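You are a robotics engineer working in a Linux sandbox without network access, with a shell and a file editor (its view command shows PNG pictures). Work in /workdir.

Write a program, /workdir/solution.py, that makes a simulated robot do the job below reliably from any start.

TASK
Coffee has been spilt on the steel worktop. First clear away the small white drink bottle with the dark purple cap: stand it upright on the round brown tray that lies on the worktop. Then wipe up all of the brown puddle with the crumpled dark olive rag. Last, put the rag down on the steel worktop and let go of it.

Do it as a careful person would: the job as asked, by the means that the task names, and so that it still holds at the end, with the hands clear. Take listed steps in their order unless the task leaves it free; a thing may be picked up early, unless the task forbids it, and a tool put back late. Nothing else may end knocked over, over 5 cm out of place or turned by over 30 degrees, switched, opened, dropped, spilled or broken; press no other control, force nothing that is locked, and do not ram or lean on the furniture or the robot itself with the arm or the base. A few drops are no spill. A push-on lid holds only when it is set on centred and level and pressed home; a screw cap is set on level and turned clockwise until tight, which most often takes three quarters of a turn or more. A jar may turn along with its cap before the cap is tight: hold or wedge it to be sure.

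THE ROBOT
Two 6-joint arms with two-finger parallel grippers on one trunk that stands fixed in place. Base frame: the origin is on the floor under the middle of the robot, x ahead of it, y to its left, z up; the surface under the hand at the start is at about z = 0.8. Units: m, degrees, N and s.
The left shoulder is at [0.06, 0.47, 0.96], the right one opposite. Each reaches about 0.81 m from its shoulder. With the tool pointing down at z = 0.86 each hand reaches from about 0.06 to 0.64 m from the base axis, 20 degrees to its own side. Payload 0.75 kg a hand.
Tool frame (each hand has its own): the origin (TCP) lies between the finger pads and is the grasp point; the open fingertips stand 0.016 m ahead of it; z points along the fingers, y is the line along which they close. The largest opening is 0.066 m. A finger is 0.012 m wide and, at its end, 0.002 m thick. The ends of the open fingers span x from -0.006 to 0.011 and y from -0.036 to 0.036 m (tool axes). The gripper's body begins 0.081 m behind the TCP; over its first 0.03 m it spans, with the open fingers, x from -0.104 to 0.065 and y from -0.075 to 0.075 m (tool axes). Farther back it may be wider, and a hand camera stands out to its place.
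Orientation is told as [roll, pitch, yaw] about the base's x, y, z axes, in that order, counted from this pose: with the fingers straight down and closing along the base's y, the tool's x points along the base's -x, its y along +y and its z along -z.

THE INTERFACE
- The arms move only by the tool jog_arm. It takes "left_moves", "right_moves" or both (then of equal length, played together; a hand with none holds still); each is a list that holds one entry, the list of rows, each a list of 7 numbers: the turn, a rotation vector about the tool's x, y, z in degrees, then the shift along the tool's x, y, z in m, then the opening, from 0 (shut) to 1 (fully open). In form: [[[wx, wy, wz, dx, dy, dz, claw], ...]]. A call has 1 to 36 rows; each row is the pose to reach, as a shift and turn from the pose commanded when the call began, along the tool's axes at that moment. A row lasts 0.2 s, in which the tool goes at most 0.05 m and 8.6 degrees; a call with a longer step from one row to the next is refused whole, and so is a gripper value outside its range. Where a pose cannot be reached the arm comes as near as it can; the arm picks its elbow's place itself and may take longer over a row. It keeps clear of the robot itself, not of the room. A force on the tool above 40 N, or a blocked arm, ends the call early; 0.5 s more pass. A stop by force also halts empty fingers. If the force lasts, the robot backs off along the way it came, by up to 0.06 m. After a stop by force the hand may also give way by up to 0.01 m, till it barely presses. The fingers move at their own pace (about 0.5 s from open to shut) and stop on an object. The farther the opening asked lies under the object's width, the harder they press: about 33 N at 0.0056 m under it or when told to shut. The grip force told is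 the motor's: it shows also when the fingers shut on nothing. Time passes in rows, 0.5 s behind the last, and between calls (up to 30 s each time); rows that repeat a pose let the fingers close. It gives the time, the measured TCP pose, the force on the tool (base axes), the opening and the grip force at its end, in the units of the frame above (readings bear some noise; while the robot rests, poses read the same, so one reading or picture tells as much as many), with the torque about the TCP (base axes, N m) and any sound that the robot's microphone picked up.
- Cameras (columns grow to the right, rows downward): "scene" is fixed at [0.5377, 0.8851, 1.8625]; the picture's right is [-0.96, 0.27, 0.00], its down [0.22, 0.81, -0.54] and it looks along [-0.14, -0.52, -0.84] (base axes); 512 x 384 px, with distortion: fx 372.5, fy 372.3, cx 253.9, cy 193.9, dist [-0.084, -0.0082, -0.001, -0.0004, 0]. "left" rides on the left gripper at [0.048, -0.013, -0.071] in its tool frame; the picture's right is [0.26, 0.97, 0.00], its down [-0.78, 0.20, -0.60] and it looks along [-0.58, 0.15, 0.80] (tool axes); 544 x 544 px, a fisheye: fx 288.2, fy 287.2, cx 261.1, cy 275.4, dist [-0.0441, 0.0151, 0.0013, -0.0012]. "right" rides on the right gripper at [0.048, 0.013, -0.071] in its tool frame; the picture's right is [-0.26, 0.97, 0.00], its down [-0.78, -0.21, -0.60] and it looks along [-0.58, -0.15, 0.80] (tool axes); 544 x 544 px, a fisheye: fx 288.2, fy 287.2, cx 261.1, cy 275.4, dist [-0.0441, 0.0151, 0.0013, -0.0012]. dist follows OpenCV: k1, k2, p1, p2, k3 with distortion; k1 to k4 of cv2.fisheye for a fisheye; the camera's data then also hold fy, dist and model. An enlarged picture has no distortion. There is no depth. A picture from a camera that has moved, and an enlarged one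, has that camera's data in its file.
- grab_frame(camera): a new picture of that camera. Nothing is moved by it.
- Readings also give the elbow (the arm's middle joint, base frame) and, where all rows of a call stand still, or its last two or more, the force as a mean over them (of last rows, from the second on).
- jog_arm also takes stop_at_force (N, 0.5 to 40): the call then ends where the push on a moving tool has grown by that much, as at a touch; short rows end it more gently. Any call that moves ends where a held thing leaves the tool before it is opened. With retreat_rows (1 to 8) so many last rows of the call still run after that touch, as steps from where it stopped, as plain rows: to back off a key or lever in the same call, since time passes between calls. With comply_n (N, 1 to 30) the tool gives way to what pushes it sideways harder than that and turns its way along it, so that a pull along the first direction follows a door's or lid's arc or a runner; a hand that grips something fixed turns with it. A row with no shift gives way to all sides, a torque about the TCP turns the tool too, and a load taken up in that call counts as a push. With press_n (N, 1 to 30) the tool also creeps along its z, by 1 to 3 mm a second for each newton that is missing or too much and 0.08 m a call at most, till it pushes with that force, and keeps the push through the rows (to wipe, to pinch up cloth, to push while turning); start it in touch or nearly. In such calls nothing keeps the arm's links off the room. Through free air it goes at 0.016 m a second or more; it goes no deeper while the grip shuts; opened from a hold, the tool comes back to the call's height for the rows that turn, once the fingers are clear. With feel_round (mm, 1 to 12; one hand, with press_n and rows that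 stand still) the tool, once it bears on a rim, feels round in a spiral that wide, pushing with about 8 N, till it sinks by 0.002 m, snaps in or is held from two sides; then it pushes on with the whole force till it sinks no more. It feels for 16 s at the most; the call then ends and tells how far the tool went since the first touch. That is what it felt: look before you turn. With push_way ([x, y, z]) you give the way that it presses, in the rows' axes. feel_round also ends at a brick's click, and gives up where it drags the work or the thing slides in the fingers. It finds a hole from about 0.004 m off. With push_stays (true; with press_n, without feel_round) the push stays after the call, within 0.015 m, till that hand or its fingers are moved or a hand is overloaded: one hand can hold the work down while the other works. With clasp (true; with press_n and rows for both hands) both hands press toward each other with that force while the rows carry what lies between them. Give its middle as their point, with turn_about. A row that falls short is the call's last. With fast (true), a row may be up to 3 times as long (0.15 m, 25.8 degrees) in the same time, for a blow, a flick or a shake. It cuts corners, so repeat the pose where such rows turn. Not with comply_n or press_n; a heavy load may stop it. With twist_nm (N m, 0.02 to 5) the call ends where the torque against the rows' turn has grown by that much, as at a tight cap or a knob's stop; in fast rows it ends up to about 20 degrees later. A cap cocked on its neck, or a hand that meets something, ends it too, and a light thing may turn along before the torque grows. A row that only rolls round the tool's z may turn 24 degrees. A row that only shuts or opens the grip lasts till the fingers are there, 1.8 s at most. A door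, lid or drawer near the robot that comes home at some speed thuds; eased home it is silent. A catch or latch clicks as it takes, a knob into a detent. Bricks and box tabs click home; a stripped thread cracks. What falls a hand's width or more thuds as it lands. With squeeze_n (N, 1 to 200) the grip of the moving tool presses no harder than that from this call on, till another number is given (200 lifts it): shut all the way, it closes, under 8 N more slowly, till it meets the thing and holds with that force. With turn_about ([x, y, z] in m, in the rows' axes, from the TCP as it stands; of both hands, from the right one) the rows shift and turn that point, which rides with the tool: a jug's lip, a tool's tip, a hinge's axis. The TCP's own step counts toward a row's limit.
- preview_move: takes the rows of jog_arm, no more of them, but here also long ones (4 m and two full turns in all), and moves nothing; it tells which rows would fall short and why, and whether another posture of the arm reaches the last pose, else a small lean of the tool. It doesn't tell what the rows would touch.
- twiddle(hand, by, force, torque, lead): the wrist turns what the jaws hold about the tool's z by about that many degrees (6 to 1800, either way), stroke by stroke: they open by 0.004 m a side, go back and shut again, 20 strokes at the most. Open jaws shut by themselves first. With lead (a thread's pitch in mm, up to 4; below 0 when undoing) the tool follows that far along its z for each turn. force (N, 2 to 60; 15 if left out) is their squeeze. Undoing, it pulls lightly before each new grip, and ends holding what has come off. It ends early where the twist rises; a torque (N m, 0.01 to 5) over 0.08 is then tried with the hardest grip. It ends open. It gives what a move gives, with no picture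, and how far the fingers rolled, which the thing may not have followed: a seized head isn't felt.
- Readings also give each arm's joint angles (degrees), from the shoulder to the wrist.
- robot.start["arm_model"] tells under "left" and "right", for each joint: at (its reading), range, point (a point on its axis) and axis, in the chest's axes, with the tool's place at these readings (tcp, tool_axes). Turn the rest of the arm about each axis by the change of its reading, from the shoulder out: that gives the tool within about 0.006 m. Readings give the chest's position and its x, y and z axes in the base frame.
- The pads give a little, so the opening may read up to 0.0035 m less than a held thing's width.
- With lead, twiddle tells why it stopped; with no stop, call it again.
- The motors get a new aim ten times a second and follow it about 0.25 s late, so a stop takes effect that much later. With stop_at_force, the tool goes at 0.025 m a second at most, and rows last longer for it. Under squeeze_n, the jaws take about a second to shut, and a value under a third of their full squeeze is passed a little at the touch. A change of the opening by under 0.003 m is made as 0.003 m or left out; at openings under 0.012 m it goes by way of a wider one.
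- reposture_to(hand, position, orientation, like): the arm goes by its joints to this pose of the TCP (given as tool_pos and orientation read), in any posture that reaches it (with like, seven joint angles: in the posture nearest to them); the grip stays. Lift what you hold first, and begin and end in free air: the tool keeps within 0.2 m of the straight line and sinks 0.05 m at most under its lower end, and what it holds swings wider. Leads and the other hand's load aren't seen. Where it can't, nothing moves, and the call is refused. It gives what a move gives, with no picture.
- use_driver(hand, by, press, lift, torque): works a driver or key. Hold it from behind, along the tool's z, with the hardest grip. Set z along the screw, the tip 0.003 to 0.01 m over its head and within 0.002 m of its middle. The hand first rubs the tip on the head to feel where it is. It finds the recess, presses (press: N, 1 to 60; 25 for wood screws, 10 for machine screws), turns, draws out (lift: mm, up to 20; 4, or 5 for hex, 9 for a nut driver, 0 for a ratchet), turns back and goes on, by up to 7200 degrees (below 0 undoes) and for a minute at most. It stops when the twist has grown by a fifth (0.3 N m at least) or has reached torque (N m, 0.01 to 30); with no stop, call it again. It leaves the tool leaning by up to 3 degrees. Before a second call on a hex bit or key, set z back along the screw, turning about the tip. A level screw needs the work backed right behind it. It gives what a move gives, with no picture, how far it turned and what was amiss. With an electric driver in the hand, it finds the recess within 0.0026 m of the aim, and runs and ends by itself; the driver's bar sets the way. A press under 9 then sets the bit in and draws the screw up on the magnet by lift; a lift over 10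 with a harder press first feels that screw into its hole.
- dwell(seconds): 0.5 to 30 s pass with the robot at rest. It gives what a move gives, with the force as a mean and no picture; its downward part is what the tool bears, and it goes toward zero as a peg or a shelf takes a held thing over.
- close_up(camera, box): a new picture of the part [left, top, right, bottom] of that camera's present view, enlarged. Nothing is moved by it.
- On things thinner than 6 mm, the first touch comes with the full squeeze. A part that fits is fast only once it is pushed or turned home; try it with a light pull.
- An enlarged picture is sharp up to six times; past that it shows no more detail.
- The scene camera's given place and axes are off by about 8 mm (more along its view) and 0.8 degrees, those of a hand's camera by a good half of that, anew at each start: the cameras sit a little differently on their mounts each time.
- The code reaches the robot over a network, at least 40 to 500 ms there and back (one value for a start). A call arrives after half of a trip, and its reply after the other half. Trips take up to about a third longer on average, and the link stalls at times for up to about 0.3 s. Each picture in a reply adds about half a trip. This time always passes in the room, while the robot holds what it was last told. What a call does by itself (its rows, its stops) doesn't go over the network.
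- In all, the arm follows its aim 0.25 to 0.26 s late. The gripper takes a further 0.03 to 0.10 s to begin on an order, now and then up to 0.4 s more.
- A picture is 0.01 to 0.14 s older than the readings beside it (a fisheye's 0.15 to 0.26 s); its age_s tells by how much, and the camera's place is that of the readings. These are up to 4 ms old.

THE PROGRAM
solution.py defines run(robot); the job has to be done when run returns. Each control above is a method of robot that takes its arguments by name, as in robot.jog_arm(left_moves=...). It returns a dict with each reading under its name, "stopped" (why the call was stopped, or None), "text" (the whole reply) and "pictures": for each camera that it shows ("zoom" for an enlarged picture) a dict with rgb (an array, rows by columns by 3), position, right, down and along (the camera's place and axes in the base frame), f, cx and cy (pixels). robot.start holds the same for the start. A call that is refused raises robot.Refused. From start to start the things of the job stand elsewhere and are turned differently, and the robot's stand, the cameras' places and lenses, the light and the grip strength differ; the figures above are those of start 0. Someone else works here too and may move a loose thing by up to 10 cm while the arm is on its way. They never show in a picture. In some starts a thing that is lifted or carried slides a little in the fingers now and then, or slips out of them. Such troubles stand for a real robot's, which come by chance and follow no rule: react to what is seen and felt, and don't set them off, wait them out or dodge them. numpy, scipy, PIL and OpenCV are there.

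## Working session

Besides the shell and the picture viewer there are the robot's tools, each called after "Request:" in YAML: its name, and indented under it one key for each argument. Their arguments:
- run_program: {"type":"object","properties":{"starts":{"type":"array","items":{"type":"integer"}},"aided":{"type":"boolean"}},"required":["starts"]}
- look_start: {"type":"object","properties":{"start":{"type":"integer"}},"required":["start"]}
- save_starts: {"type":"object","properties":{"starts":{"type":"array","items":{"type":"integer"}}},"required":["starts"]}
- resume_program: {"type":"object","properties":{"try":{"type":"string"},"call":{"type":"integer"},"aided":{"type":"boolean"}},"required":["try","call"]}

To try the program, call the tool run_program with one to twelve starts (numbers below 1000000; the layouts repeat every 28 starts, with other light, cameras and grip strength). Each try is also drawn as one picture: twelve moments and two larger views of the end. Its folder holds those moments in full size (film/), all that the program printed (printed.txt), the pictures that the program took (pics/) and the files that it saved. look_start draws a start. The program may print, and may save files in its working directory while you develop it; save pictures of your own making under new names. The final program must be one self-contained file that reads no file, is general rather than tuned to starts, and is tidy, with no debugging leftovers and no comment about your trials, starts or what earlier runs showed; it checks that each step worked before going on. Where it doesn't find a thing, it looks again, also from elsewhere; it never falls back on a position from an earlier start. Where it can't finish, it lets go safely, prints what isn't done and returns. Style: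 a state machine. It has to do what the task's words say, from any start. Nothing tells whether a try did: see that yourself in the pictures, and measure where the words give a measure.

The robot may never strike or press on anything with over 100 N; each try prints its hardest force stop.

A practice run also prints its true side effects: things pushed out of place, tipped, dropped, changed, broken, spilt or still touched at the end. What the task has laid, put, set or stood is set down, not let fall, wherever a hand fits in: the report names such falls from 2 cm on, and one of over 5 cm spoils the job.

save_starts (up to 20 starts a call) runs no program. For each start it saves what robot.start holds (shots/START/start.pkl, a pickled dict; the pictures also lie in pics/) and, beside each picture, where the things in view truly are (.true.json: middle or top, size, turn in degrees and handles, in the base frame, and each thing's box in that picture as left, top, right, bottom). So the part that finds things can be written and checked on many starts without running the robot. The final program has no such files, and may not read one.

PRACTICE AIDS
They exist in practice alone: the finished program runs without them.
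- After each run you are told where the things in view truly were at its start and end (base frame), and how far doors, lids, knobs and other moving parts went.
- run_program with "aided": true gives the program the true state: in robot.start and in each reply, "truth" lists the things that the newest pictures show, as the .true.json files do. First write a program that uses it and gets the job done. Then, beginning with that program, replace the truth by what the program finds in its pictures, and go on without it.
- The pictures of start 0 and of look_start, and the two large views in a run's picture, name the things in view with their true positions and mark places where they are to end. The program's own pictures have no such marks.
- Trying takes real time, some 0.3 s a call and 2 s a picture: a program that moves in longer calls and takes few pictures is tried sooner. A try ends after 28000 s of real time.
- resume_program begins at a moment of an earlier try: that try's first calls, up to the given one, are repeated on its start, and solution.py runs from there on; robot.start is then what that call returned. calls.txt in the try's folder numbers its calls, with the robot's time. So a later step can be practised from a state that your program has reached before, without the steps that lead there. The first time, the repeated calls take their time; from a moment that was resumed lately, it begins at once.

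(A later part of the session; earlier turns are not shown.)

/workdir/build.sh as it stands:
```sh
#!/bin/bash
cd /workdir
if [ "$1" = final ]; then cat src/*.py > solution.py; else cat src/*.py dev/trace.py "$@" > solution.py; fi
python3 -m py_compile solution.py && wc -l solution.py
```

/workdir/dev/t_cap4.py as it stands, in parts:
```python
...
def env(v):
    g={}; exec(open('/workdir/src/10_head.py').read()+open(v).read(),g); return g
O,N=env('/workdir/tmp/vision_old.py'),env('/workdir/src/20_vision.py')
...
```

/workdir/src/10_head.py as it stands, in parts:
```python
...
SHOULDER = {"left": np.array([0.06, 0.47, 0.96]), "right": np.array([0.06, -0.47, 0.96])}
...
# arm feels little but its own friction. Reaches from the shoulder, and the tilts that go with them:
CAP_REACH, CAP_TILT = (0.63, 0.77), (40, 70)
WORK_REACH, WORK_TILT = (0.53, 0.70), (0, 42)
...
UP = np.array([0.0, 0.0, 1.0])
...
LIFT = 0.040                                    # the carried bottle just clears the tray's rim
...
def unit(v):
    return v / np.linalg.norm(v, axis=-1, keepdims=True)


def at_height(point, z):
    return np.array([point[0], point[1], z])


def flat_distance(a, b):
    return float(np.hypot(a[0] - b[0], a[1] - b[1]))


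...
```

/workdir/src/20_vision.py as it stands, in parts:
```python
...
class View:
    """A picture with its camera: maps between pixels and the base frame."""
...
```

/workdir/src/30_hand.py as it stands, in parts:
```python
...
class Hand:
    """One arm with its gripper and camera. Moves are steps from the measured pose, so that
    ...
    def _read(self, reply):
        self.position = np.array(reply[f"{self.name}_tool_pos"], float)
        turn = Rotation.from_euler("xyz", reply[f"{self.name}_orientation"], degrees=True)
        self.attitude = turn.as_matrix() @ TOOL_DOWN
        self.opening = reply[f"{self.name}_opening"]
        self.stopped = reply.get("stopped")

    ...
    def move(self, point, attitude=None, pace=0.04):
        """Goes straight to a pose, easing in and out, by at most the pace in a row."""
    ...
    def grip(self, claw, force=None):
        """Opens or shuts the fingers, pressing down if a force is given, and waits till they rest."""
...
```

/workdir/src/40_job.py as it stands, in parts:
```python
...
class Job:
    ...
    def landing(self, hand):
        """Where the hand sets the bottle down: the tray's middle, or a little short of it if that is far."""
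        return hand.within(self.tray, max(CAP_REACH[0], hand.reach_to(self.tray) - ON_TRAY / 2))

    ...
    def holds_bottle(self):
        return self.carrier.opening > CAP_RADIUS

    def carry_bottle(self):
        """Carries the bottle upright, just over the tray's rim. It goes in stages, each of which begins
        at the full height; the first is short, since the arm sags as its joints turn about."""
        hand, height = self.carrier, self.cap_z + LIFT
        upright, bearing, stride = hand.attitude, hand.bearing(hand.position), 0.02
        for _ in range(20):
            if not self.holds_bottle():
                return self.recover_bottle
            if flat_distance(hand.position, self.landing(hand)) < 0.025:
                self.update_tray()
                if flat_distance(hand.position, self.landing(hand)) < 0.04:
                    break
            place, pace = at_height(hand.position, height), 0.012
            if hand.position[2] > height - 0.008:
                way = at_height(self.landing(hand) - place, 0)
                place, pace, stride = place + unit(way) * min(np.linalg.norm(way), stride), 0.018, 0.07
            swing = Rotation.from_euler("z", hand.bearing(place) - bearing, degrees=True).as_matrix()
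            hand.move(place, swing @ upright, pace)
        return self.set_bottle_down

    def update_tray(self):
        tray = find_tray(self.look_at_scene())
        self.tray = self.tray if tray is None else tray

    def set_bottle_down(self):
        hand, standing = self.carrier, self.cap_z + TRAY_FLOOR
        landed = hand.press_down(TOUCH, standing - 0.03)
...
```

Request:
run_program:
  starts: [43,23,16,9,45,46,47,48]
  aided: true

```text
start 43: the program ran to its end; ended at 136 s after 74 calls; force stops 0; side effects: none; picture: runs/016_start43/film.png
truly, at the start (base frame, m): yoghurt drink bottle middle [0.414, -0.124, 0.893], turned 92.0 degrees; serving tray middle [0.48, 0.13, 0.812], turned -90.0 degrees; wiping rag middle [0.528, -0.175, 0.814], its own corners [[0.463, -0.123, 0.802], [0.552, -0.093, 0.802], [0.533, -0.085, 0.804], [0.459, -0.285, 0.811]], 31% lying open; steel worktop top [0.5, 0.15, 0.8], turned -90.0 degrees; bottle cap middle [0.414, -0.124, 0.98], turned 92.0 degrees
truly, at the end (base frame, m): yoghurt drink bottle middle [0.5, 0.115, 0.898], turned 115.0 degrees; serving tray middle [0.48, 0.13, 0.812], turned -90.0 degrees; wiping rag middle [0.528, -0.175, 0.814], its own corners [[0.463, -0.123, 0.802], [0.552, -0.093, 0.802], [0.533, -0.085, 0.804], [0.459, -0.285, 0.811]], 31% lying open; steel worktop top [0.5, 0.15, 0.8], turned -90.0 degrees; scale power key middle [0.44, -0.462, 0.823], slid to -0.0 (shut 0.0, open 0.002); coffee cup middle [0.311, 0.663, 0.834], turned -178.0 degrees; scale tare key middle [0.459, -0.597, 0.823], slid to -0.0 (shut 0.0, open 0.002); bottle cap middle [0.628, -0.54, 1.106], turned 20.0 degrees; coffee cup middle [0.508, 0.528, 0.834], turned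 -117.0 degrees; bar scale middle [0.506, -0.522, 0.815], turned -82.0 degrees; saucer middle [0.52, 0.389, 0.81], turned -90.0 degrees; bottle cap middle [0.664, -0.446, 1.034], turned -98.0 degrees; blood orange syrup bottle middle [0.628, -0.54, 0.957], turned 20.0 degrees; coffee cup middle [0.495, 0.698, 0.834], turned -156.0 degrees; bottle cap middle [0.5, 0.115, 0.985], turned 115.0 degrees; coconut milk bottle middle [0.664, -0.446, 0.919], turned -98.0 degrees
truly, parts that move: scale power key slides from 0 (shut) to 2 (open) mm: -0 at the start, -0 to -0 on the way, -0 at the end; scale tare key slides from 0 (shut) to 2 (open) mm: -0 at the start, -0 to -0 on the way, -0 at the end
bottle to [ 0.315 -0.108  0.893]
STOP 15 carry_bottle stopped in row 6 (right hand): the held thing left the tool; the commanded pose is now the
Done: the bottle stands on the tray, the puddle is wiped up, the rag is put down.
Done: the bottle stands on the tray, the puddle is wiped up, the rag is put down.
find_bott@0 choose_ca@5 hover_by_@6 grasp_cap@8 carry_bot@14 recover_b@15 find_bott@18 choose_ca@22 hover_by_@23 grasp_cap@25 carry_bot@31 set_bottl@36 find_bott@42 choose_ca@47 hover_by_@47 grasp_cap@49 carry_bot@55 set_bottl@64 check_bot@70 find_spil@74 t 136.1

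start 23: the program ran to its end; ended at 100 s after 64 calls; force stops 0; side effects: none; picture: runs/016_start23/film.png
truly, at the start (base frame, m): yoghurt drink bottle middle [0.395, -0.094, 0.893], turned 92.0 degrees; serving tray middle [0.48, 0.13, 0.812], turned -90.0 degrees; wiping rag middle [0.528, -0.175, 0.814], its own corners [[0.463, -0.123, 0.802], [0.552, -0.093, 0.802], [0.533, -0.085, 0.804], [0.459, -0.285, 0.811]], 31% lying open; steel worktop top [0.5, 0.15, 0.8], turned -90.0 degrees; bottle cap middle [0.395, -0.094, 0.98], turned 93.0 degrees; scale power key middle [0.44, -0.462, 0.823], slid to -0.0 (shut 0.0, open 0.002); bottle cap middle [0.686, -0.353, 0.949], turned -110.0 degrees; bottle cap middle [0.664, -0.446, 1.034], turned -98.0 degrees; mint sprig middle [0.673, -0.283, 0.837], turned -90.0 degrees; ribbed glass middle [0.673, -0.283, 0.836], turned -90.0 degrees; bar spoon middle [0.736, -0.225, 0.959], turned 132.0 degrees; steel muddler middle [0.719, -0.254, 0.883], turned -90.0 degrees; squeeze bottle middle [0.686, -0.353, 0.869], turned -110.0 degrees; coconut milk bottle middle [0.664, -0.446, 0.919], turned -98.0 degrees; bar scale middle [0.506, -0.522, 0.815], turned -82.0 degrees; long muddler middle [0.772, -0.229, 0.977], turned -90.0 degrees
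truly, at the end (base frame, m): yoghurt drink bottle middle [0.487, 0.133, 0.898], turned 126.0 degrees; serving tray middle [0.48, 0.13, 0.812], turned -90.0 degrees; wiping rag middle [0.528, -0.175, 0.814], its own corners [[0.463, -0.123, 0.802], [0.552, -0.093, 0.802], [0.533, -0.085, 0.804], [0.459, -0.285, 0.811]], 31% lying open; steel worktop top [0.5, 0.15, 0.8], turned -90.0 degrees; scale power key middle [0.44, -0.462, 0.823], slid to -0.0 (shut 0.0, open 0.002); coffee cup middle [0.311, 0.663, 0.834], turned -178.0 degrees; scale tare key middle [0.459, -0.597, 0.823], slid to -0.0 (shut 0.0, open 0.002); bottle cap middle [0.628, -0.54, 1.106], turned 20.0 degrees; coffee cup middle [0.508, 0.528, 0.834], turned -117.0 degrees; bar scale middle [0.506, -0.522, 0.815], turned -82.0 degrees; saucer middle [0.52, 0.389, 0.81], turned -90.0 degrees; bottle cap middle [0.664, -0.446, 1.034], turned -98.0 degrees; blood orange syrup bottle middle [0.628, -0.54, 0.957], turned 20.0 degrees; bottle cap middle [0.487, 0.133, 0.985], turned 126.0 degrees; coffee cup middle [0.495, 0.698, 0.834], turned -156.0 degrees; coconut milk bottle middle [0.664, -0.446, 0.919], turned -98.0 degrees
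truly, parts that move: scale power key slides from 0 (shut) to 2 (open) mm: -0 at the start, -0 to -0 on the way, -0 at the end; scale tare key slides from 0 (shut) to 2 (open) mm: -0 at the start, -0 to -0 on the way, -0 at the end
bottle to [ 0.299 -0.122  0.893]
Done: the bottle stands on the tray, the puddle is wiped up, the rag is put down.
Done: the bottle stands on the tray, the puddle is wiped up, the rag is put down.
find_bott@0 choose_ca@5 hover_by_@6 grasp_cap@8 carry_bot@20 set_bottl@25 find_bott@31 choose_ca@36 hover_by_@36 grasp_cap@38 carry_bot@45 set_bottl@54 check_bot@60 find_spil@64 t 100.0

start 16: the program ran to its end; ended at 365 s after 248 calls; force stops 19, the hardest at 40 N; side effects: none; picture: runs/016_start16/film.png
truly, at the start (base frame, m): yoghurt drink bottle middle [0.453, -0.073, 0.893], turned -178.0 degrees; serving tray middle [0.565, 0.159, 0.812], turned -2.0 degrees; wiping rag middle [0.578, -0.125, 0.814], its own corners [[0.513, -0.073, 0.802], [0.602, -0.043, 0.802], [0.583, -0.036, 0.804], [0.509, -0.235, 0.811]], 31% lying open; steel worktop top [0.55, 0.2, 0.8], turned -90.0 degrees; bottle cap middle [0.453, -0.073, 0.98], turned -178.0 degrees; mint sprig middle [0.723, -0.233, 0.837], turned -90.0 degrees; bottle cap middle [0.736, -0.303, 0.949], turned -110.0 degrees
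truly, at the end (base frame, m): yoghurt drink bottle middle [0.517, 0.121, 0.898], turned -169.0 degrees; serving tray middle [0.565, 0.159, 0.812], turned -2.0 degrees; wiping rag middle [0.578, -0.125, 0.814], its own corners [[0.513, -0.073, 0.802], [0.602, -0.043, 0.802], [0.583, -0.036, 0.804], [0.509, -0.235, 0.811]], 31% lying open; steel worktop top [0.55, 0.2, 0.8], turned -90.0 degrees; scale power key middle [0.49, -0.413, 0.823], slid to -0.0 (shut 0.0, open 0.002); scale tare key middle [0.509, -0.547, 0.823], slid to -0.0 (shut 0.0, open 0.002); coffee cup middle [0.361, 0.713, 0.834], turned -178.0 degrees; bar scale middle [0.556, -0.472, 0.815], turned -82.0 degrees; bottle cap middle [0.678, -0.49, 1.106], turned 20.0 degrees; coffee cup middle [0.558, 0.578, 0.834], turned -117.0 degrees; saucer middle [0.571, 0.439, 0.81], turned -90.0 degrees; bottle cap middle [0.517, 0.121, 0.985], turned -169.0 degrees; blood orange syrup bottle middle [0.678, -0.49, 0.957], turned 20.0 degrees
truly, parts that move: scale tare key slides from 0 (shut) to 2 (open) mm: -0 at the start, -0 to -0 on the way, -0 at the end; scale power key slides from 0 (shut) to 2 (open) mm: -0 at the start, -0 to -0 on the way, -0 at the end
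passed its limit at 40 N (the readings
STOP 61 carry_bottle stopped in row 3 (left hand): the force on the tool passed its limit at 40 N (the readings
STOP 64 carry_bottle stopped in row 4 (left hand): the force on the tool passed its limit at 40 N (the readings
STOP 95 carry_bottle stopped in row 3 (left hand): the force on the tool passed its limit at 40 N (the readings
STOP 100 carry_bottle stopped in row 3 (left hand): the force on the tool passed its limit at 40 N (the readings
STOP 104 carry_bottle stopped in row 3 (left hand): the force on the tool passed its limit at 40 N (the readings
STOP 109 carry_bottle stopped in row 3 (left hand): the force on the tool passed its limit at 40 N (the readings
STOP 150 carry_bottle stopped in row 2 (left hand): the force on the tool passed its limit at 40 N (the readings
STOP 152 carry_bottle stopped in row 4 (left hand): the force on the tool passed its limit at 40 N (the readings
STOP 155 carry_bottle stopped in row 4 (left hand): the force on the tool passed its limit at 40 N (the readings
STOP 160 carry_bottle stopped in row 3 (left hand): the force on the tool passed its limit at 40 N (the readings
STOP 164 carry_bottle stopped in row 3 (left hand): the force on the tool passed its limit at 40 N (the readings
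STOP 194 carry_bottle stopped in row 2 (left hand): the force on the tool passed its limit at 40 N (the readings
STOP 198 carry_bottle stopped in row 3 (left hand): the force on the tool passed its limit at 40 N (the readings
STOP 201 carry_bottle stopped in row 3 (left hand): the force on the tool passed its limit at 40 N (the readings
STOP 204 carry_bottle stopped in row 3 (left hand): the force on the tool passed its limit at 40 N (the readings
STOP 209 carry_bottle stopped in row 2 (left hand): the force on the tool passed its limit at 40 N (the readings
Done: the bottle stands on the tray, the puddle is wiped up, the rag is put down.
find_bott@0 choose_ca@6 hover_by_@7 grasp_cap@9 carry_bot@17 set_bottl@22 find_bott@28 choose_ca@33 hover_by_@33 grasp_cap@35 carry_bot@46 set_bottl@66 check_bot@72 find_bott@76 choose_ca@79 hover_by_@79 grasp_cap@81 carry_bot@91 set_bottl@111 check_bot@117 find_bott@121 choose_ca@124 hover_by_@124 grasp_cap@126 carry_bot@146 set_bottl@166 check_bot@172 find_bott@176 choose_ca@179 hover_by_@179 grasp_cap@181 carry_bot@189 set_bottl@209 check_bot@214 find_bott@218 choose_ca@221 hover_by_@222 grasp_cap@224 carry_bot@231 set_bottl@239 check_bot@244 find_spil@248 t 365.1

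start 9: the program ran to its end; ended at 132 s after 83 calls; force stops 0; side effects: none; picture: runs/016_start9/film.png
truly, at the start (base frame, m): yoghurt drink bottle middle [0.407, -0.045, 0.893], turned 5.0 degrees; serving tray middle [0.48, 0.18, 0.812], turned -90.0 degrees; wiping rag middle [0.528, -0.125, 0.814], its own corners [[0.463, -0.073, 0.802], [0.552, -0.043, 0.802], [0.533, -0.035, 0.804], [0.459, -0.235, 0.811]], 31% lying open; steel worktop top [0.5, 0.2, 0.8], turned -90.0 degrees; bottle cap middle [0.407, -0.045, 0.98], turned 5.0 degrees; scale power key middle [0.44, -0.412, 0.823], slid to -0.0 (shut 0.0, open 0.002); saucer middle [0.52, 0.439, 0.81], turned -90.0 degrees
truly, at the end (base frame, m): yoghurt drink bottle middle [0.453, 0.163, 0.898], turned 25.0 degrees; serving tray middle [0.48, 0.18, 0.812], turned -90.0 degrees; wiping rag middle [0.528, -0.125, 0.814], its own corners [[0.463, -0.073, 0.802], [0.552, -0.043, 0.802], [0.533, -0.035, 0.804], [0.459, -0.235, 0.811]], 31% lying open; steel worktop top [0.5, 0.2, 0.8], turned -90.0 degrees; scale power key middle [0.44, -0.412, 0.823], slid to -0.0 (shut 0.0, open 0.002); scale tare key middle [0.459, -0.547, 0.823], slid to -0.0 (shut 0.0, open 0.002); bottle cap middle [0.628, -0.49, 1.106], turned 20.0 degrees; coffee cup middle [0.311, 0.713, 0.834], turned -178.0 degrees; bar scale middle [0.506, -0.472, 0.815], turned -82.0 degrees; bottle cap middle [0.453, 0.163, 0.985], turned 25.0 degrees; coffee cup middle [0.508, 0.578, 0.834], turned -117.0 degrees; saucer middle [0.52, 0.439, 0.81], turned -90.0 degrees; blood orange syrup bottle middle [0.628, -0.49, 0.957], turned 20.0 degrees; bottle cap middle [0.664, -0.396, 1.034], turned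 -98.0 degrees; bottle cap middle [0.648, -0.668, 1.034], turned -145.0 degrees
truly, parts that move: scale power key slides from 0 (shut) to 2 (open) mm: -0 at the start, -0 to -0 on the way, -0 at the end; scale tare key slides from 0 (shut) to 2 (open) mm: -0 at the start, -0 to -0 on the way, -0 at the end
bottle to [ 0.388 -0.143  0.893]
Done: the bottle stands on the tray, the puddle is wiped up, the rag is put down.
STOP 49 carry_bottle stopped in row 1 (left hand): the held thing left the tool; the commanded pose is now the 
Done: the bottle stands on the tray, the puddle is wiped up, the rag is put down.
find_bott@0 choose_ca@4 hover_by_@5 grasp_cap@7 carry_bot@14 set_bottl@20 find_bott@26 choose_ca@31 hover_by_@31 grasp_cap@33 carry_bot@46 recover_b@49 find_bott@52 choose_ca@56 hover_by_@56 grasp_cap@58 carry_bot@64 set_bottl@73 check_bot@79 find_spil@83 t 131.9

start 45: the program ran to its end; ended at 106 s after 68 calls; force stops 0; side effects: none; picture: runs/016_start45/film.png
truly, at the start (base frame, m): yoghurt drink bottle middle [0.457, -0.051, 0.893], turned 3.0 degrees; serving tray middle [0.53, 0.18, 0.812], turned -90.0 degrees; wiping rag middle [0.578, -0.125, 0.814], its own corners [[0.513, -0.073, 0.802], [0.602, -0.043, 0.802], [0.583, -0.036, 0.804], [0.509, -0.235, 0.811]], 31% lying open; steel worktop top [0.55, 0.2, 0.8], turned -90.0 degrees; bottle cap middle [0.457, -0.051, 0.98], turned 3.0 degrees; scale power key middle [0.49, -0.413, 0.823], slid to -0.0 (shut 0.0, open 0.002); bottle cap middle [0.736, -0.303, 0.949], turned -110.0 degrees; bar scale middle [0.556, -0.472, 0.815], turned -82.0 degrees; bottle cap middle [0.714, -0.396, 1.034], turned -98.0 degrees; mint sprig middle [0.723, -0.233, 0.837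], turned -90.0 degrees; ribbed glass middle [0.723, -0.233, 0.836], turned -90.0 degrees; squeeze bottle middle [0.736, -0.303, 0.869], turned -110.0 degrees; coconut milk bottle middle [0.714, -0.396, 0.919], turned -98.0 degrees; steel muddler middle [0.769, -0.204, 0.883], turned -90.0 degrees; bar spoon middle [0.786, -0.175, 0.959], turned 132.0 degrees; scale tare key middle [0.509, -0.547, 0.823], slid to -0.0 (shut 0.0, open 0.002)
truly, at the end (base frame, m): yoghurt drink bottle middle [0.532, 0.158, 0.898], turned 26.0 degrees; serving tray middle [0.53, 0.18, 0.812], turned -90.0 degrees; wiping rag middle [0.578, -0.125, 0.814], its own corners [[0.513, -0.073, 0.802], [0.602, -0.043, 0.802], [0.583, -0.036, 0.804], [0.509, -0.235, 0.811]], 31% lying open; steel worktop top [0.55, 0.2, 0.8], turned -90.0 degrees; scale power key middle [0.49, -0.413, 0.823], slid to -0.0 (shut 0.0, open 0.002); coffee cup middle [0.361, 0.713, 0.834], turned -178.0 degrees; scale tare key middle [0.509, -0.547, 0.823], slid to -0.0 (shut 0.0, open 0.002); bar scale middle [0.556, -0.472, 0.815], turned -82.0 degrees; coffee cup middle [0.558, 0.578, 0.834], turned -117.0 degrees; bottle cap middle [0.678, -0.49, 1.106], turned 20.0 degrees; saucer middle [0.571, 0.439, 0.81], turned -90.0 degrees; bottle cap middle [0.532, 0.158, 0.985], turned 26.0 degrees
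truly, parts that move: scale power key slides from 0 (shut) to 2 (open) mm: -0 at the start, -0 to -0 on the way, -0 at the end; scale tare key slides from 0 (shut) to 2 (open) mm: -0 at the start, -0 to -0 on the way, -0 at the end
bottle to [ 0.426 -0.146  0.893]
Done: the bottle stands on the tray, the puddle is wiped up, the rag is put down.
Done: the bottle stands on the tray, the puddle is wiped up, the rag is put down.
find_bott@0 choose_ca@6 hover_by_@7 grasp_cap@9 carry_bot@15 set_bottl@21 find_bott@27 choose_ca@32 hover_by_@32 grasp_cap@34 carry_bot@49 set_bottl@58 check_bot@64 find_spil@68 t 106.2

start 46: the program ran to its end; ended at 121 s after 78 calls; force stops 0; side effects: none; picture: runs/016_start46/film.png
truly, at the start (base frame, m): yoghurt drink bottle middle [0.453, -0.013, 0.893], turned -9.0 degrees; serving tray middle [0.53, 0.23, 0.812], turned -90.0 degrees; wiping rag middle [0.578, -0.075, 0.814], its own corners [[0.513, -0.023, 0.802], [0.602, 0.007, 0.802], [0.583, 0.015, 0.804], [0.509, -0.185, 0.811]], 31% lying open; steel worktop top [0.55, 0.25, 0.8], turned -90.0 degrees; bottle cap middle [0.453, -0.013, 0.98], turned -9.0 degrees; scale power key middle [0.49, -0.362, 0.823], slid to -0.0 (shut 0.0, open 0.002); bottle cap middle [0.736, -0.253, 0.949], turned -110.0 degrees; bar scale middle [0.556, -0.422, 0.815], turned -82.0 degrees; mint sprig middle [0.723, -0.183, 0.837], turned -90.0 degrees; ribbed glass middle [0.723, -0.183, 0.836], turned -90.0 degrees; bottle cap middle [0.714, -0.346, 1.034], turned -98.0 degrees
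truly, at the end (base frame, m): yoghurt drink bottle middle [0.558, 0.237, 0.898], turned 28.0 degrees; serving tray middle [0.53, 0.23, 0.812], turned -90.0 degrees; wiping rag middle [0.578, -0.075, 0.814], its own corners [[0.513, -0.023, 0.802], [0.602, 0.007, 0.802], [0.583, 0.015, 0.804], [0.509, -0.185, 0.811]], 31% lying open; steel worktop top [0.55, 0.25, 0.8], turned -90.0 degrees; scale tare key middle [0.509, -0.497, 0.823], slid to -0.0 (shut 0.0, open 0.002); scale power key middle [0.49, -0.362, 0.823], slid to -0.0 (shut 0.0, open 0.002); bottle cap middle [0.558, 0.237, 0.985], turned 28.0 degrees; bar scale middle [0.556, -0.422, 0.815], turned -82.0 degrees; bottle cap middle [0.678, -0.44, 1.106], turned 20.0 degrees; coffee cup middle [0.361, 0.763, 0.834], turned -178.0 degrees; saucer middle [0.57, 0.489, 0.81], turned -90.0 degrees; coffee cup middle [0.558, 0.628, 0.834], turned -117.0 degrees; blood orange syrup bottle middle [0.678, -0.44, 0.957], turned 20.0 degrees
truly, parts that move: scale power key slides from 0 (shut) to 2 (open) mm: -0 at the start, -0 to -0 on the way, -0 at the end; scale tare key slides from 0 (shut) to 2 (open) mm: -0 at the start, -0 to -0 on the way, -0 at the end
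bottle to [ 0.38  -0.082  0.893]
Done: the bottle stands on the tray, the puddle is wiped up, the rag is put down.
STOP 43 carry_bottle stopped in row 3 (left hand): the held thing left the tool; the commanded pose is now the 
Done: the bottle stands on the tray, the puddle is wiped up, the rag is put down.
find_bott@0 choose_ca@5 hover_by_@6 grasp_cap@8 carry_bot@14 set_bottl@21 find_bott@27 choose_ca@32 hover_by_@32 grasp_cap@34 carry_bot@40 recover_b@43 find_bott@46 choose_ca@49 hover_by_@49 grasp_cap@51 carry_bot@58 set_bottl@68 check_bot@74 find_spil@78 t 121.1

start 47: the program ran to its end; ended at 106 s after 64 calls; force stops 0; side effects: none; picture: runs/016_start47/film.png
truly, at the start (base frame, m): yoghurt drink bottle middle [0.402, -0.01, 0.893], turned 76.0 degrees; serving tray middle [0.48, 0.23, 0.812], turned -90.0 degrees; wiping rag middle [0.528, -0.075, 0.814], its own corners [[0.463, -0.023, 0.802], [0.552, 0.007, 0.802], [0.533, 0.015, 0.804], [0.459, -0.185, 0.811]], 31% lying open; steel worktop top [0.5, 0.25, 0.8], turned -90.0 degrees; bottle cap middle [0.402, -0.01, 0.98], turned 76.0 degrees; scale power key middle [0.44, -0.362, 0.823], slid to -0.0 (shut 0.0, open 0.002); bottle cap middle [0.686, -0.253, 0.949], turned -110.0 degrees; mint sprig middle [0.673, -0.183, 0.837], turned -90.0 degrees; ribbed glass middle [0.673, -0.183, 0.836], turned -90.0 degrees; bar spoon middle [0.736, -0.125, 0.959], turned 132.0 degrees; bottle cap middle [0.664, -0.346, 1.034], turned -98.0 degrees; steel muddler middle [0.719, -0.154, 0.883], turned -90.0 degrees; squeeze bottle middle [0.686, -0.253, 0.869], turned -110.0 degrees; bar scale middle [0.506, -0.422, 0.815], turned -82.0 degrees; coconut milk bottle middle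 [0.664, -0.346, 0.919], turned -98.0 degrees; long muddler middle [0.772, -0.129, 0.977], turned -90.0 degrees
truly, at the end (base frame, m): yoghurt drink bottle middle [0.47, 0.212, 0.898], turned 109.0 degrees; serving tray middle [0.48, 0.23, 0.812], turned -90.0 degrees; wiping rag middle [0.528, -0.075, 0.814], its own corners [[0.463, -0.023, 0.802], [0.552, 0.007, 0.802], [0.533, 0.015, 0.804], [0.459, -0.185, 0.811]], 31% lying open; steel worktop top [0.5, 0.25, 0.8], turned -90.0 degrees; scale tare key middle [0.459, -0.497, 0.823], slid to -0.0 (shut 0.0, open 0.002); bottle cap middle [0.47, 0.212, 0.985], turned 109.0 degrees; scale power key middle [0.44, -0.362, 0.823], slid to -0.0 (shut 0.0, open 0.002); bottle cap middle [0.628, -0.44, 1.106], turned 20.0 degrees; bar scale middle [0.506, -0.422, 0.815], turned -82.0 degrees; saucer middle [0.52, 0.489, 0.81], turned -90.0 degrees; coffee cup middle [0.508, 0.628, 0.834], turned -117.0 degrees; blood orange syrup bottle middle [0.628, -0.44, 0.957], turned 20.0 degrees; coffee cup middle [0.311, 0.763, 0.834], turned -178.0 degrees; bottle cap middle [0.648, -0.618, 1.034], turned -145.0 degrees; bottle cap middle [0.664, -0.346, 1.034], turned -98.0 degrees
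truly, parts that move: scale power key slides from 0 (shut) to 2 (open) mm: -0 at the start, -0 to -0 on the way, -0 at the end; scale tare key slides from 0 (shut) to 2 (open) mm: -0 at the start, -0 to -0 on the way, -0 at the end
bottle to [0.323 0.052 0.893]
Done: the bottle stands on the tray, the puddle is wiped up, the rag is put down.
Done: the bottle stands on the tray, the puddle is wiped up, the rag is put down.
find_bott@0 choose_ca@5 hover_by_@6 grasp_cap@8 carry_bot@17 set_bottl@23 find_bott@29 choose_ca@34 hover_by_@34 grasp_cap@36 carry_bot@47 set_bottl@54 check_bot@60 find_spil@64 t 105.5

start 48: the program ran to its end; ended at 97 s after 58 calls; force stops 0; side effects: none; picture: runs/016_start48/film.png
truly, at the start (base frame, m): yoghurt drink bottle middle [0.411, -0.049, 0.893], turned 104.0 degrees; serving tray middle [0.48, 0.18, 0.812], turned -90.0 degrees; wiping rag middle [0.528, -0.125, 0.814], its own corners [[0.463, -0.073, 0.802], [0.552, -0.043, 0.802], [0.533, -0.035, 0.804], [0.459, -0.235, 0.811]], 31% lying open; steel worktop top [0.5, 0.2, 0.8], turned -90.0 degrees; bottle cap middle [0.411, -0.049, 0.98], turned 104.0 degrees; saucer middle [0.52, 0.439, 0.81], turned -90.0 degrees
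truly, at the end (base frame, m): yoghurt drink bottle middle [0.503, 0.196, 0.898], turned 142.0 degrees; serving tray middle [0.48, 0.18, 0.812], turned -90.0 degrees; wiping rag middle [0.528, -0.125, 0.814], its own corners [[0.463, -0.073, 0.802], [0.552, -0.043, 0.802], [0.533, -0.035, 0.804], [0.459, -0.235, 0.811]], 31% lying open; steel worktop top [0.5, 0.2, 0.8], turned -90.0 degrees; scale power key middle [0.44, -0.412, 0.823], slid to -0.0 (shut 0.0, open 0.002); scale tare key middle [0.459, -0.547, 0.823], slid to -0.0 (shut 0.0, open 0.002); bottle cap middle [0.628, -0.49, 1.106], turned 20.0 degrees; coffee cup middle [0.311, 0.713, 0.834], turned -178.0 degrees; bar scale middle [0.506, -0.472, 0.815], turned -82.0 degrees; bottle cap middle [0.503, 0.196, 0.985], turned 142.0 degrees; coffee cup middle [0.508, 0.578, 0.834], turned -117.0 degrees; saucer middle [0.52, 0.439, 0.81], turned -90.0 degrees; blood orange syrup bottle middle [0.628, -0.49, 0.957], turned 20.0 degrees; bottle cap middle [0.664, -0.396, 1.034], turned -98.0 degrees; bottle cap middle [0.648, -0.668, 1.034], turned -145.0 degrees
truly, parts that move: scale tare key slides from 0 (shut) to 2 (open) mm: -0 at the start, -0 to -0 on the way, -0 at the end; scale power key slides from 0 (shut) to 2 (open) mm: -0 at the start, -0 to -0 on the way, -0 at the end
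bottle to [ 0.322 -0.095  0.893]
Done: the bottle stands on the tray, the puddle is wiped up, the rag is put down.
Done: the bottle stands on the tray, the puddle is wiped up, the rag is put down.
find_bott@0 choose_ca@5 hover_by_@6 grasp_cap@8 carry_bot@14 set_bottl@19 find_bott@25 choose_ca@30 hover_by_@30 grasp_cap@32 carry_bot@38 set_bottl@48 check_bot@54 find_spil@58 t 96.5
```

```bash
cd /workdir && f(){ awk -v a=$2 -v b=$3 '{n=$1+0; if($1 ~ /^[0-9]+$/) cur=n; if(cur>=a&&cur<=b) print}' runs/016_start$1/trace.txt | sed "s/, ('serv.*//" | cut -c1-175; echo; }; f 43 9 19; f 9 42 54; f 46 36 47; f 16 40 66
```

```text
  9 t18.6 r n6 d[-0.011 -0.012  0.058] [0.3911, -0.1397, 1.0242] [0.0, -39.9, 45.1] F [-9.4, -7.2, -1.5] op 0.066  
  10 grab_frame {'camera': 'right'} [('yogh', [0.414, -0.124, 0.893], 0)
     find_cap [ 0.4155 -0.1189  0.9833]
  11 t20.7 r n5 d[ 0.002 -0.003  0.052] [0.4158, -0.1184, 0.9842] [0.1, -39.6, 44.6] F [-10.0, -8.9, 0.0] op 0.066  
  12 grab_frame {'camera': 'right'} [('yogh', [0.414, -0.124, 0.893], 0)
     find_cap [ 0.4144 -0.1198  0.9824]
  13 t23.3 r n6 d[0. 0. 0.] [0.4172, -0.1173, 0.9848] [0.2, -40.1, 44.6] F [-7.6, -6.4, -0.4] op 0.0381  
  14 t24.3 r n1 d[0. 0. 0.] [0.4173, -0.1172, 0.9848] [0.2, -40.1, 44.6] F [-7.2, -5.1, -0.3] op 0.0381  
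== carry_bottle
  15 t27.0 r n6 d[-0.026  0.    -0.031] [0.4193, -0.1183, 1.0118] [0.0, -38.8, 44.1] F [2.3, 3.5, 1.4] op 0.0 stopped in row 6 (right hand): the held thing left the tool; the 
== recover_bottle
  16 t29.3 r n6 d[0. 0. 0.] [0.4191, -0.1182, 1.0116] [0.2, -38.8, 44.0] F [1.3, 2.8, 1.3] op 0.0657  
  17 t30.3 r n1 d[0. 0. 0.] [0.4191, -0.1183, 1.0116] [0.2, -38.8, 44.0] F [2.2, 2.8, 1.7] op 0.0657  
  18 t32.0 r n5 d[ 0.   0.  -0.1] [0.3761, -0.1596, 1.0844] [0.2, -38.5, 44.1] F [7.6, 9.8, 1.1] op 0.0657  
== find_bottle
  19 t35.5 r n14 d[ 0.219 -0.148 -0.195] [0.2682, -0.4719, 1.1001] [1.2, -0.3, -0.1] F [0.6, 1.5, -6.4] op 0.0657  

  42 t68.3 l n4 d[0.023 0.003 0.016] [0.4098, -0.1258, 0.9752] [0.0, -52.0, -60.2] F [-0.3, -1.3, 4.8] op 0.066  
  43 t69.3 l n2 d[ 0.006 -0.     0.002] [0.4097, -0.1239, 0.9686] [-0.1, -51.3, -60.0] F [2.2, -3.3, 5.0] op 0.066  
  44 grab_frame {'camera': 'left'} [('yogh', [0.396, -0.127, 0.893], 0)
     find_cap [ 0.4092 -0.1231  0.9719]
  45 t71.7 l n6 d[0. 0. 0.] [0.4097, -0.1238, 0.9681] [-0.5, -51.2, -59.4] F [-2.7, 3.3, 2.9] op 0.0355  
  46 t72.5 l n1 d[0. 0. 0.] [0.4098, -0.1238, 0.9681] [-0.5, -51.2, -59.4] F [-3.5, 3.4, 2.8] op 0.0355  
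== carry_bottle
  47 t74.5 l n7 d[-0.031 -0.    -0.025] [0.4088, -0.1212, 0.9816] [0.0, -48.4, -59.7] F [-6.8, 12.9, -9.9] op 0.0355  
  48 t76.2 l n5 d[-0.02   0.    -0.018] [0.4094, -0.1228, 0.9955] [-0.3, -50.1, -59.5] F [7.7, -13.7, -3.5] op 0.0374  
  49 t77.2 l n3 d[-0.01  -0.    -0.008] [0.41, -0.123, 1.002] [-0.3, -51.1, -59.5] F [6.3, -12.0, 4.3] op 0.0 stopped in row 1 (left hand): the held thing left the tool; the c
== recover_bottle
  50 t80.5 l n6 d[0. 0. 0.] [0.4097, -0.1226, 1.0004] [-0.3, -51.0, -59.5] F [-2.5, 5.7, -0.3] op 0.0658  
  51 t81.3 l n1 d[0. 0. 0.] [0.4097, -0.1227, 1.0006] [-0.3, -51.0, -59.5] F [-3.5, 4.1, -1.1] op 0.0658  
  52 t82.9 l n5 d[-0.   0.  -0.1] [0.3723, -0.0573, 1.0553] [-0.3, -50.0, -59.5] F [10.9, -17.7, 1.6] op 0.0658  
== find_bottle
  53 t84.2 l n3 d[-0.034 -0.    -0.029] [0.3717, -0.056, 1.094] [-0.3, -49.3, -59.4] F [-0.1, 0.2, -8.7] op 0.0658  
  54 t86.8 l n10 d[ 0.136  0.02  -0.167] [0.2794, 0.1391, 1.1086] [-0.2, -27.1, -56.4] F [7.5, -12.2, 4.7] op 0.0658  

  36 grab_frame {'camera': 'left'} [('yogh', [0.399, -0.071, 0.893], 0)
     find_cap [ 0.4001 -0.0762  0.9744]
  37 t60.6 l n5 d[ 0.    -0.001  0.051] [0.4013, -0.0775, 0.9758] [-0.1, -42.5, -58.0] F [-11.0, 18.2, -0.8] op 0.0661  
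  38 grab_frame {'camera': 'left'} [('yogh', [0.399, -0.071, 0.893], 0)
     find_cap [ 0.3992 -0.0766  0.9749]
  39 t62.8 l n6 d[0. 0. 0.] [0.4017, -0.0784, 0.9758] [-0.2, -42.6, -57.8] F [-9.6, 15.5, -0.1] op 0.0365  
  40 t63.6 l n1 d[0. 0. 0.] [0.4017, -0.0785, 0.9758] [-0.2, -42.6, -57.8] F [-8.4, 13.2, 0.1] op 0.0365  
== carry_bottle
  41 t65.6 l n7 d[-0.027 -0.    -0.029] [0.4013, -0.0791, 0.9989] [-0.3, -41.1, -57.8] F [-9.6, 14.7, -10.3] op 0.0365  
  42 t66.9 l n4 d[-0.011 -0.    -0.013] [0.3997, -0.0806, 1.0017] [0.4, -41.2, -58.2] F [-2.8, 6.3, -12.0] op 0.0365  
  43 t69.0 l n3 d[-0.009  0.    -0.011] [0.3995, -0.0806, 1.0199] [-0.2, -43.2, -58.2] F [5.5, -6.7, 3.5] op 0.0 stopped in row 3 (left hand): the held thing left the tool; th
== recover_bottle
  44 t71.2 l n6 d[0. 0. 0.] [0.3994, -0.0809, 1.0202] [-0.3, -43.3, -58.2] F [4.9, -10.1, 3.7] op 0.0657  
  45 t71.9 l n1 d[0. 0. 0.] [0.3994, -0.0808, 1.0201] [-0.3, -43.2, -58.1] F [5.0, -8.7, 3.8] op 0.0657  
  46 t73.5 l n5 d[ 0.  -0.  -0.1] [0.3654, -0.0278, 1.0842] [-0.4, -42.6, -58.2] F [12.6, -19.8, 4.0] op 0.0657  
== find_bottle
  47 t75.8 l n9 d[ 0.127  0.015 -0.139] [0.2789, 0.1424, 1.1038] [-0.3, -25.7, -56.2] F [7.2, -12.1, 5.7] op 0.0657  

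  40 grab_frame {'camera': 'left'} [('yogh', [0.422, -0.148, 0.893], 0)
     find_cap [ 0.4247 -0.1544  0.9846]
  41 t62.6 l n2 d[ 0.001  0.    -0.005] [0.4257, -0.1564, 0.9715] [0.3, -59.4, -60.3] F [9.9, -19.3, 2.2] op 0.066  
  42 t63.5 l n2 d[-0.01   0.    -0.009] [0.4253, -0.1545, 0.9697] [-0.2, -59.1, -59.5] F [17.6, -29.2, -1.3] op 0.066  
  43 t64.7 l n3 d[-0.013 -0.    -0.008] [0.4252, -0.1536, 0.9849] [-0.2, -60.3, -59.5] F [15.3, -28.3, -1.2] op 0.066  
  44 grab_frame {'camera': 'left'} [('yogh', [0.422, -0.148, 0.893], 0)
     find_cap [ 0.4251 -0.1544  0.9846]
  45 t66.9 l n6 d[0. 0. 0.] [0.4251, -0.1534, 0.9851] [-0.1, -60.3, -59.7] F [11.5, -19.4, 0.5] op 0.0359  
  46 t67.7 l n1 d[0. 0. 0.] [0.425, -0.1533, 0.9851] [-0.1, -60.2, -59.7] F [10.0, -18.7, 0.7] op 0.0359  
== carry_bottle
  47 t69.4 l n6 d[-0.035 -0.    -0.02 ] [0.4248, -0.1517, 1.0033] [0.1, -58.4, -59.8] F [-0.5, -0.6, -14.4] op 0.0359  
  48 t70.8 l n4 d[-0.019  0.    -0.011] [0.4249, -0.1532, 1.0121] [-0.5, -59.0, -59.3] F [6.2, -11.3, -15.3] op 0.0358  
  49 t72.2 l n3 d[-0.011 -0.    -0.007] [0.425, -0.1538, 1.0138] [-0.3, -59.4, -59.7] F [1.2, -1.0, -1.1] op 0.0358 stopped in row 3 (left hand): the force on the tool passed 
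  50 t73.4 l n3 d[-0.01  -0.    -0.006] [0.4244, -0.1528, 1.0116] [-0.3, -58.6, -59.7] F [-12.3, 18.9, -9.7] op 0.0358  
  51 t74.6 l n3 d[-0.012 -0.    -0.007] [0.4269, -0.1532, 1.0152] [0.1, -59.6, -59.5] F [5.1, -7.7, -5.2] op 0.0358  
  52 t75.8 l n3 d[-0.009  0.    -0.005] [0.4261, -0.1532, 1.0152] [0.3, -59.3, -60.0] F [1.7, -5.2, -10.5] op 0.0358  
  53 t77.0 l n3 d[-0.009  0.    -0.005] [0.4259, -0.1537, 1.0187] [-0.3, -59.5, -59.5] F [-0.5, 0.8, -13.6] op 0.0358  
  54 t78.0 l n3 d[ 0.001  0.016 -0.014] [0.4275, -0.1489, 1.0048] [0.0, -58.5, -59.5] F [-12.9, 22.6, -9.1] op 0.0358 stopped in row 3 (left hand): the force on the tool passe
  55 t79.4 l n4 d[-0.017  0.    -0.011] [0.4284, -0.1503, 1.015] [0.2, -59.1, -59.6] F [2.5, -1.1, -4.1] op 0.0358  
  56 t80.6 l n3 d[-0.009  0.    -0.005] [0.4274, -0.1525, 1.0179] [-0.7, -59.8, -59.0] F [9.3, -14.6, -3.6] op 0.0358  
  57 t81.7 l n7 d[ 0.015  0.056 -0.041] [0.43, -0.1437, 0.9979] [-0.4, -58.3, -58.7] F [-12.7, 21.4, -7.7] op 0.0358 stopped in row 3 (left hand): the force on the tool passed
  58 t83.3 l n5 d[-0.023 -0.    -0.014] [0.4287, -0.1462, 1.0081] [-0.3, -58.6, -59.2] F [4.1, -6.5, -5.6] op 0.0358  
  59 t84.7 l n4 d[-0.015 -0.    -0.009] [0.4307, -0.1463, 1.0129] [0.3, -59.1, -59.1] F [-1.1, 4.4, -13.1] op 0.0358  
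  60 t85.8 l n3 d[-0.01   0.    -0.006] [0.4293, -0.1481, 1.0198] [-0.5, -59.8, -58.8] F [4.5, -4.4, -11.7] op 0.0358  
  61 t86.8 l n7 d[ 0.016  0.056 -0.039] [0.4309, -0.1445, 1.0118] [-0.3, -59.0, -58.8] F [-13.1, 22.6, -9.1] op 0.0356 stopped in row 3 (left hand): the force on the tool pass
  62 t88.0 l n3 d[-0.011 -0.    -0.007] [0.43, -0.1451, 1.0133] [0.2, -59.0, -59.2] F [-10.0, 15.0, -8.2] op 0.0356  
  63 t89.2 l n3 d[-0.01   0.    -0.006] [0.4289, -0.148, 1.0197] [-0.8, -59.8, -58.8] F [3.6, -5.5, -5.6] op 0.0356  
  64 t90.4 l n7 d[ 0.016  0.056 -0.04 ] [0.4327, -0.1379, 0.994] [-0.6, -58.2, -58.2] F [-13.9, 21.6, -7.5] op 0.0356 stopped in row 4 (left hand): the force on the tool passe
  65 t92.0 l n5 d[-0.026 -0.    -0.016] [0.4332, -0.1395, 1.0073] [0.3, -58.4, -58.7] F [-1.4, 4.7, -8.3] op 0.0356  
  66 t93.3 l n4 d[-0.015  0.    -0.009] [0.432, -0.1411, 1.0128] [-0.2, -59.1, -58.8] F [9.8, -16.2, -8.1] op 0.0356  
== set_bottle_down
```

```bash
cd /workdir && cat > dev/t_mover.py <<'EOF'
import re,glob,sys,numpy as np
n=0
for f in sorted(glob.glob("runs/*_start*/trace.txt")):
    first={};touched=set();rep=set();n+=1
    for l in open(f):
        if l.startswith("== carry_bottle"): touched.add("yogh")
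        if l.startswith("== wipe") or l.startswith("== recover_rag") : touched.add("wipi")
        for k,v in re.findall(r"\('(\w{4})', (\[.*?\])",l):
            v=np.array(eval(v)); first.setdefault(k,v)
            if k not in touched and k not in rep and np.linalg.norm(v-first[k])>0.008: print(f,l.split()[0],k,first[k],v); rep.add(k)
print(n)
EOF
python3 dev/t_mover.py; grep -l "left the tool" runs/*/trace.txt
```

```text
runs/012_start43/trace.txt 31 serv [0.48  0.13  0.812] [0.484 0.146 0.812]
52
runs/009_start16/trace.txt
runs/012_start42/trace.txt
runs/016_start43/trace.txt
runs/016_start46/trace.txt
runs/016_start9/trace.txt
```

```bash
cd /workdir && cat > dev/e8.py <<'EOF'
def run(robot):
    h=Hand(robot,"left"); h.claw=0.0
    way=unit(at_height(h.shoulder-h.position,0))
    p0=h.position.copy()
    for pace,n in ((0.002,12),(0.002,12),(0.004,8)):
        rows=np.outer(np.arange(1,n+1)*pace,way)@h.attitude
        r=robot.jog_arm(left_moves=[[[0,0,0,*x,0] for x in rows.tolist()]]); h._read(r)
        print(pace,r["left_tool_pos"],r["left_force"],r["left_joint angles"],(r["stopped"] or "")[:50])
EOF
cat > dev/nostart.py <<'EOF'
def _init(self, robot, name):
    self.robot, self.name, self.shoulder, self.claw = robot, name, SHOULDER[name], 1.0
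    self._read(robot.start)
    self._brightest = View(robot.grab_frame(camera=name)["pictures"][name], name)
    self._stated_lens = self.lens = (self._brightest.position - self.position) @ self.attitude
    self._first_attitude = self.attitude
Hand.__init__ = _init
EOF
./build.sh dev/nostart.py dev/e8.py
```

```text
884 solution.py
```

Request:
resume_program:
  try: "016_start16"
  call: 53

```text
start 16: the program ran to its end; ended at 83 s after 4 calls; force stops 2, the hardest at 40 N; side effects: yoghurt drink/cap is still touched; picture: runs/017_start16/film.png
truly, at the start (base frame, m): yoghurt drink bottle middle [0.453, -0.073, 0.893], turned -178.0 degrees; serving tray middle [0.565, 0.159, 0.812], turned -2.0 degrees; wiping rag middle [0.578, -0.125, 0.814], its own corners [[0.513, -0.073, 0.802], [0.602, -0.043, 0.802], [0.583, -0.036, 0.804], [0.509, -0.235, 0.811]], 31% lying open; steel worktop top [0.55, 0.2, 0.8], turned -90.0 degrees; bottle cap middle [0.453, -0.073, 0.98], turned -178.0 degrees; mint sprig middle [0.723, -0.233, 0.837], turned -90.0 degrees; bottle cap middle [0.736, -0.303, 0.949], turned -110.0 degrees
truly, at the end (base frame, m): yoghurt drink bottle middle [0.395, -0.095, 0.897], turned 180.0 degrees; serving tray middle [0.565, 0.159, 0.812], turned -2.0 degrees; wiping rag middle [0.578, -0.125, 0.814], its own corners [[0.513, -0.073, 0.802], [0.602, -0.043, 0.802], [0.583, -0.036, 0.804], [0.509, -0.235, 0.811]], 31% lying open; steel worktop top [0.55, 0.2, 0.8], turned -90.0 degrees; bottle cap middle [0.397, -0.1, 0.983], turned 180.0 degrees; scale power key middle [0.49, -0.413, 0.823], slid to -0.0 (shut 0.0, open 0.002); mint sprig middle [0.723, -0.233, 0.837], turned -90.0 degrees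; scale tare key middle [0.509, -0.547, 0.823], slid to -0.0 (shut 0.0, open 0.002); ribbed glass middle [0.723, -0.233, 0.836], turned -90.0 degrees; bottle cap middle [0.736, -0.303, 0.949], turned -110.0 degrees; bar spoon middle [0.786, -0.175, 0.959], turned 132.0 degrees; steel muddler middle [0.769, -0.204, 0.883], turned -90.0 degrees; squeeze bottle middle [0.736, -0.303, 0.869], turned -110.0 degrees; bar scale middle [0.556, -0.472, 0.815], turned -82.0 degrees; bottle cap middle [0.678, -0.49, 1.106], turned 20.0 degrees; bar spoon middle [0.822, -0.106, 0.958], turned -8.0 degrees
truly, parts that move: scale tare key slides from 0 (shut) to 2 (open) mm: -0 at the start, -0 to -0 on the way, -0 at the end; scale power key slides from 0 (shut) to 2 (open) mm: -0 at the start, -0 to -0 on the way, -0 at the end
0.002 [0.4245, -0.1523, 1.011] [-14.4, 23.3, -8.5] [59.6, 44.0, 0.0, 49.8, 0.6, 27.6, -0.5] stopped in row 3 (left hand): the force on the too
0.002 [0.4144, -0.1345, 0.9865] [18.2, -29.1, -4.7] [59.6, 40.1, 0.0, 60.4, 0.6, 22.9, -0.7] 
0.004 [0.398, -0.1071, 0.9875] [15.8, -25.3, -4.4] [59.6, 33.0, 0.0, 73.0, 0.7, 17.2, -0.9]
```

```bash
cd /workdir && python3 - <<'EOF'
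s=open('src/40_job.py').read()
a=s.index('    def carry_bottle(self):'); b=s.index('    def update_tray(self):')
s=s[:a]+'''    def carry_bottle(self):
        """Carries the bottle upright, just over the tray's rim. It goes in stages, each of which begins
        at the full height; the first is short, since the arm sags as its joints turn about."""
        hand, height = self.carrier, self.cap_z + LIFT
        upright, bearing, stride = hand.attitude, hand.bearing(hand.position), 0.02
        for _ in range(20):
            if not self.holds_bottle():
                return self.recover_bottle
            if flat_distance(hand.position, self.landing(hand)) < 0.025:
                self.update_tray()
                if flat_distance(hand.position, self.landing(hand)) < 0.04:
                    return self.set_bottle_down
            way = at_height(self.landing(hand) - hand.position, 0)
            if hand.stopped:  # a straight arm can read its friction as a force: bend it, keeping off the tray
                inward = unit(at_height(hand.shoulder - hand.position, 0))
                step = 0.06 * (inward - unit(way) * (inward @ unit(way)))
            elif hand.position[2] < height - 0.008:
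                step = np.zeros(3)
            else:
                step, stride = unit(way) * min(np.linalg.norm(way), stride), 0.07
            place = at_height(hand.position + step, height)
            swing = Rotation.from_euler("z", hand.bearing(place) - bearing, degrees=True).as_matrix()
            hand.move(place, swing @ upright, pace=0.016)
        return self.carry_bottle

'''+s[b:]
open('src/40_job.py','w').write(s)
s=open('src/10_head.py').read()
s=s.replace("CAP_REACH, CAP_TILT = (0.63, 0.77), (40, 70)","CAP_REACH, CAP_TILT = (0.62, 0.76), (40, 70)")
open('src/10_head.py','w').write(s)
EOF
cat > dev/ragdrop.py <<'EOF'
# dev: lets go of the rag once, in the middle of the first wipe
_sweep = Hand.sweep
def _sweep_once(self, path, force):
    Hand.sweep = _sweep
    k = 1 + int(abs(self.position[0]) * 1e4) % 3
    _sweep(self, [*path[:k], (path[k - 1] + path[k]) / 2], force)
    self.grip(1.0)
    self.move(self.position + 0.08 * UP); self.grip(0.0)
    return False
Hand.sweep = _sweep_once
EOF
./build.sh dev/ragdrop.py
```

```text
884 solution.py
```

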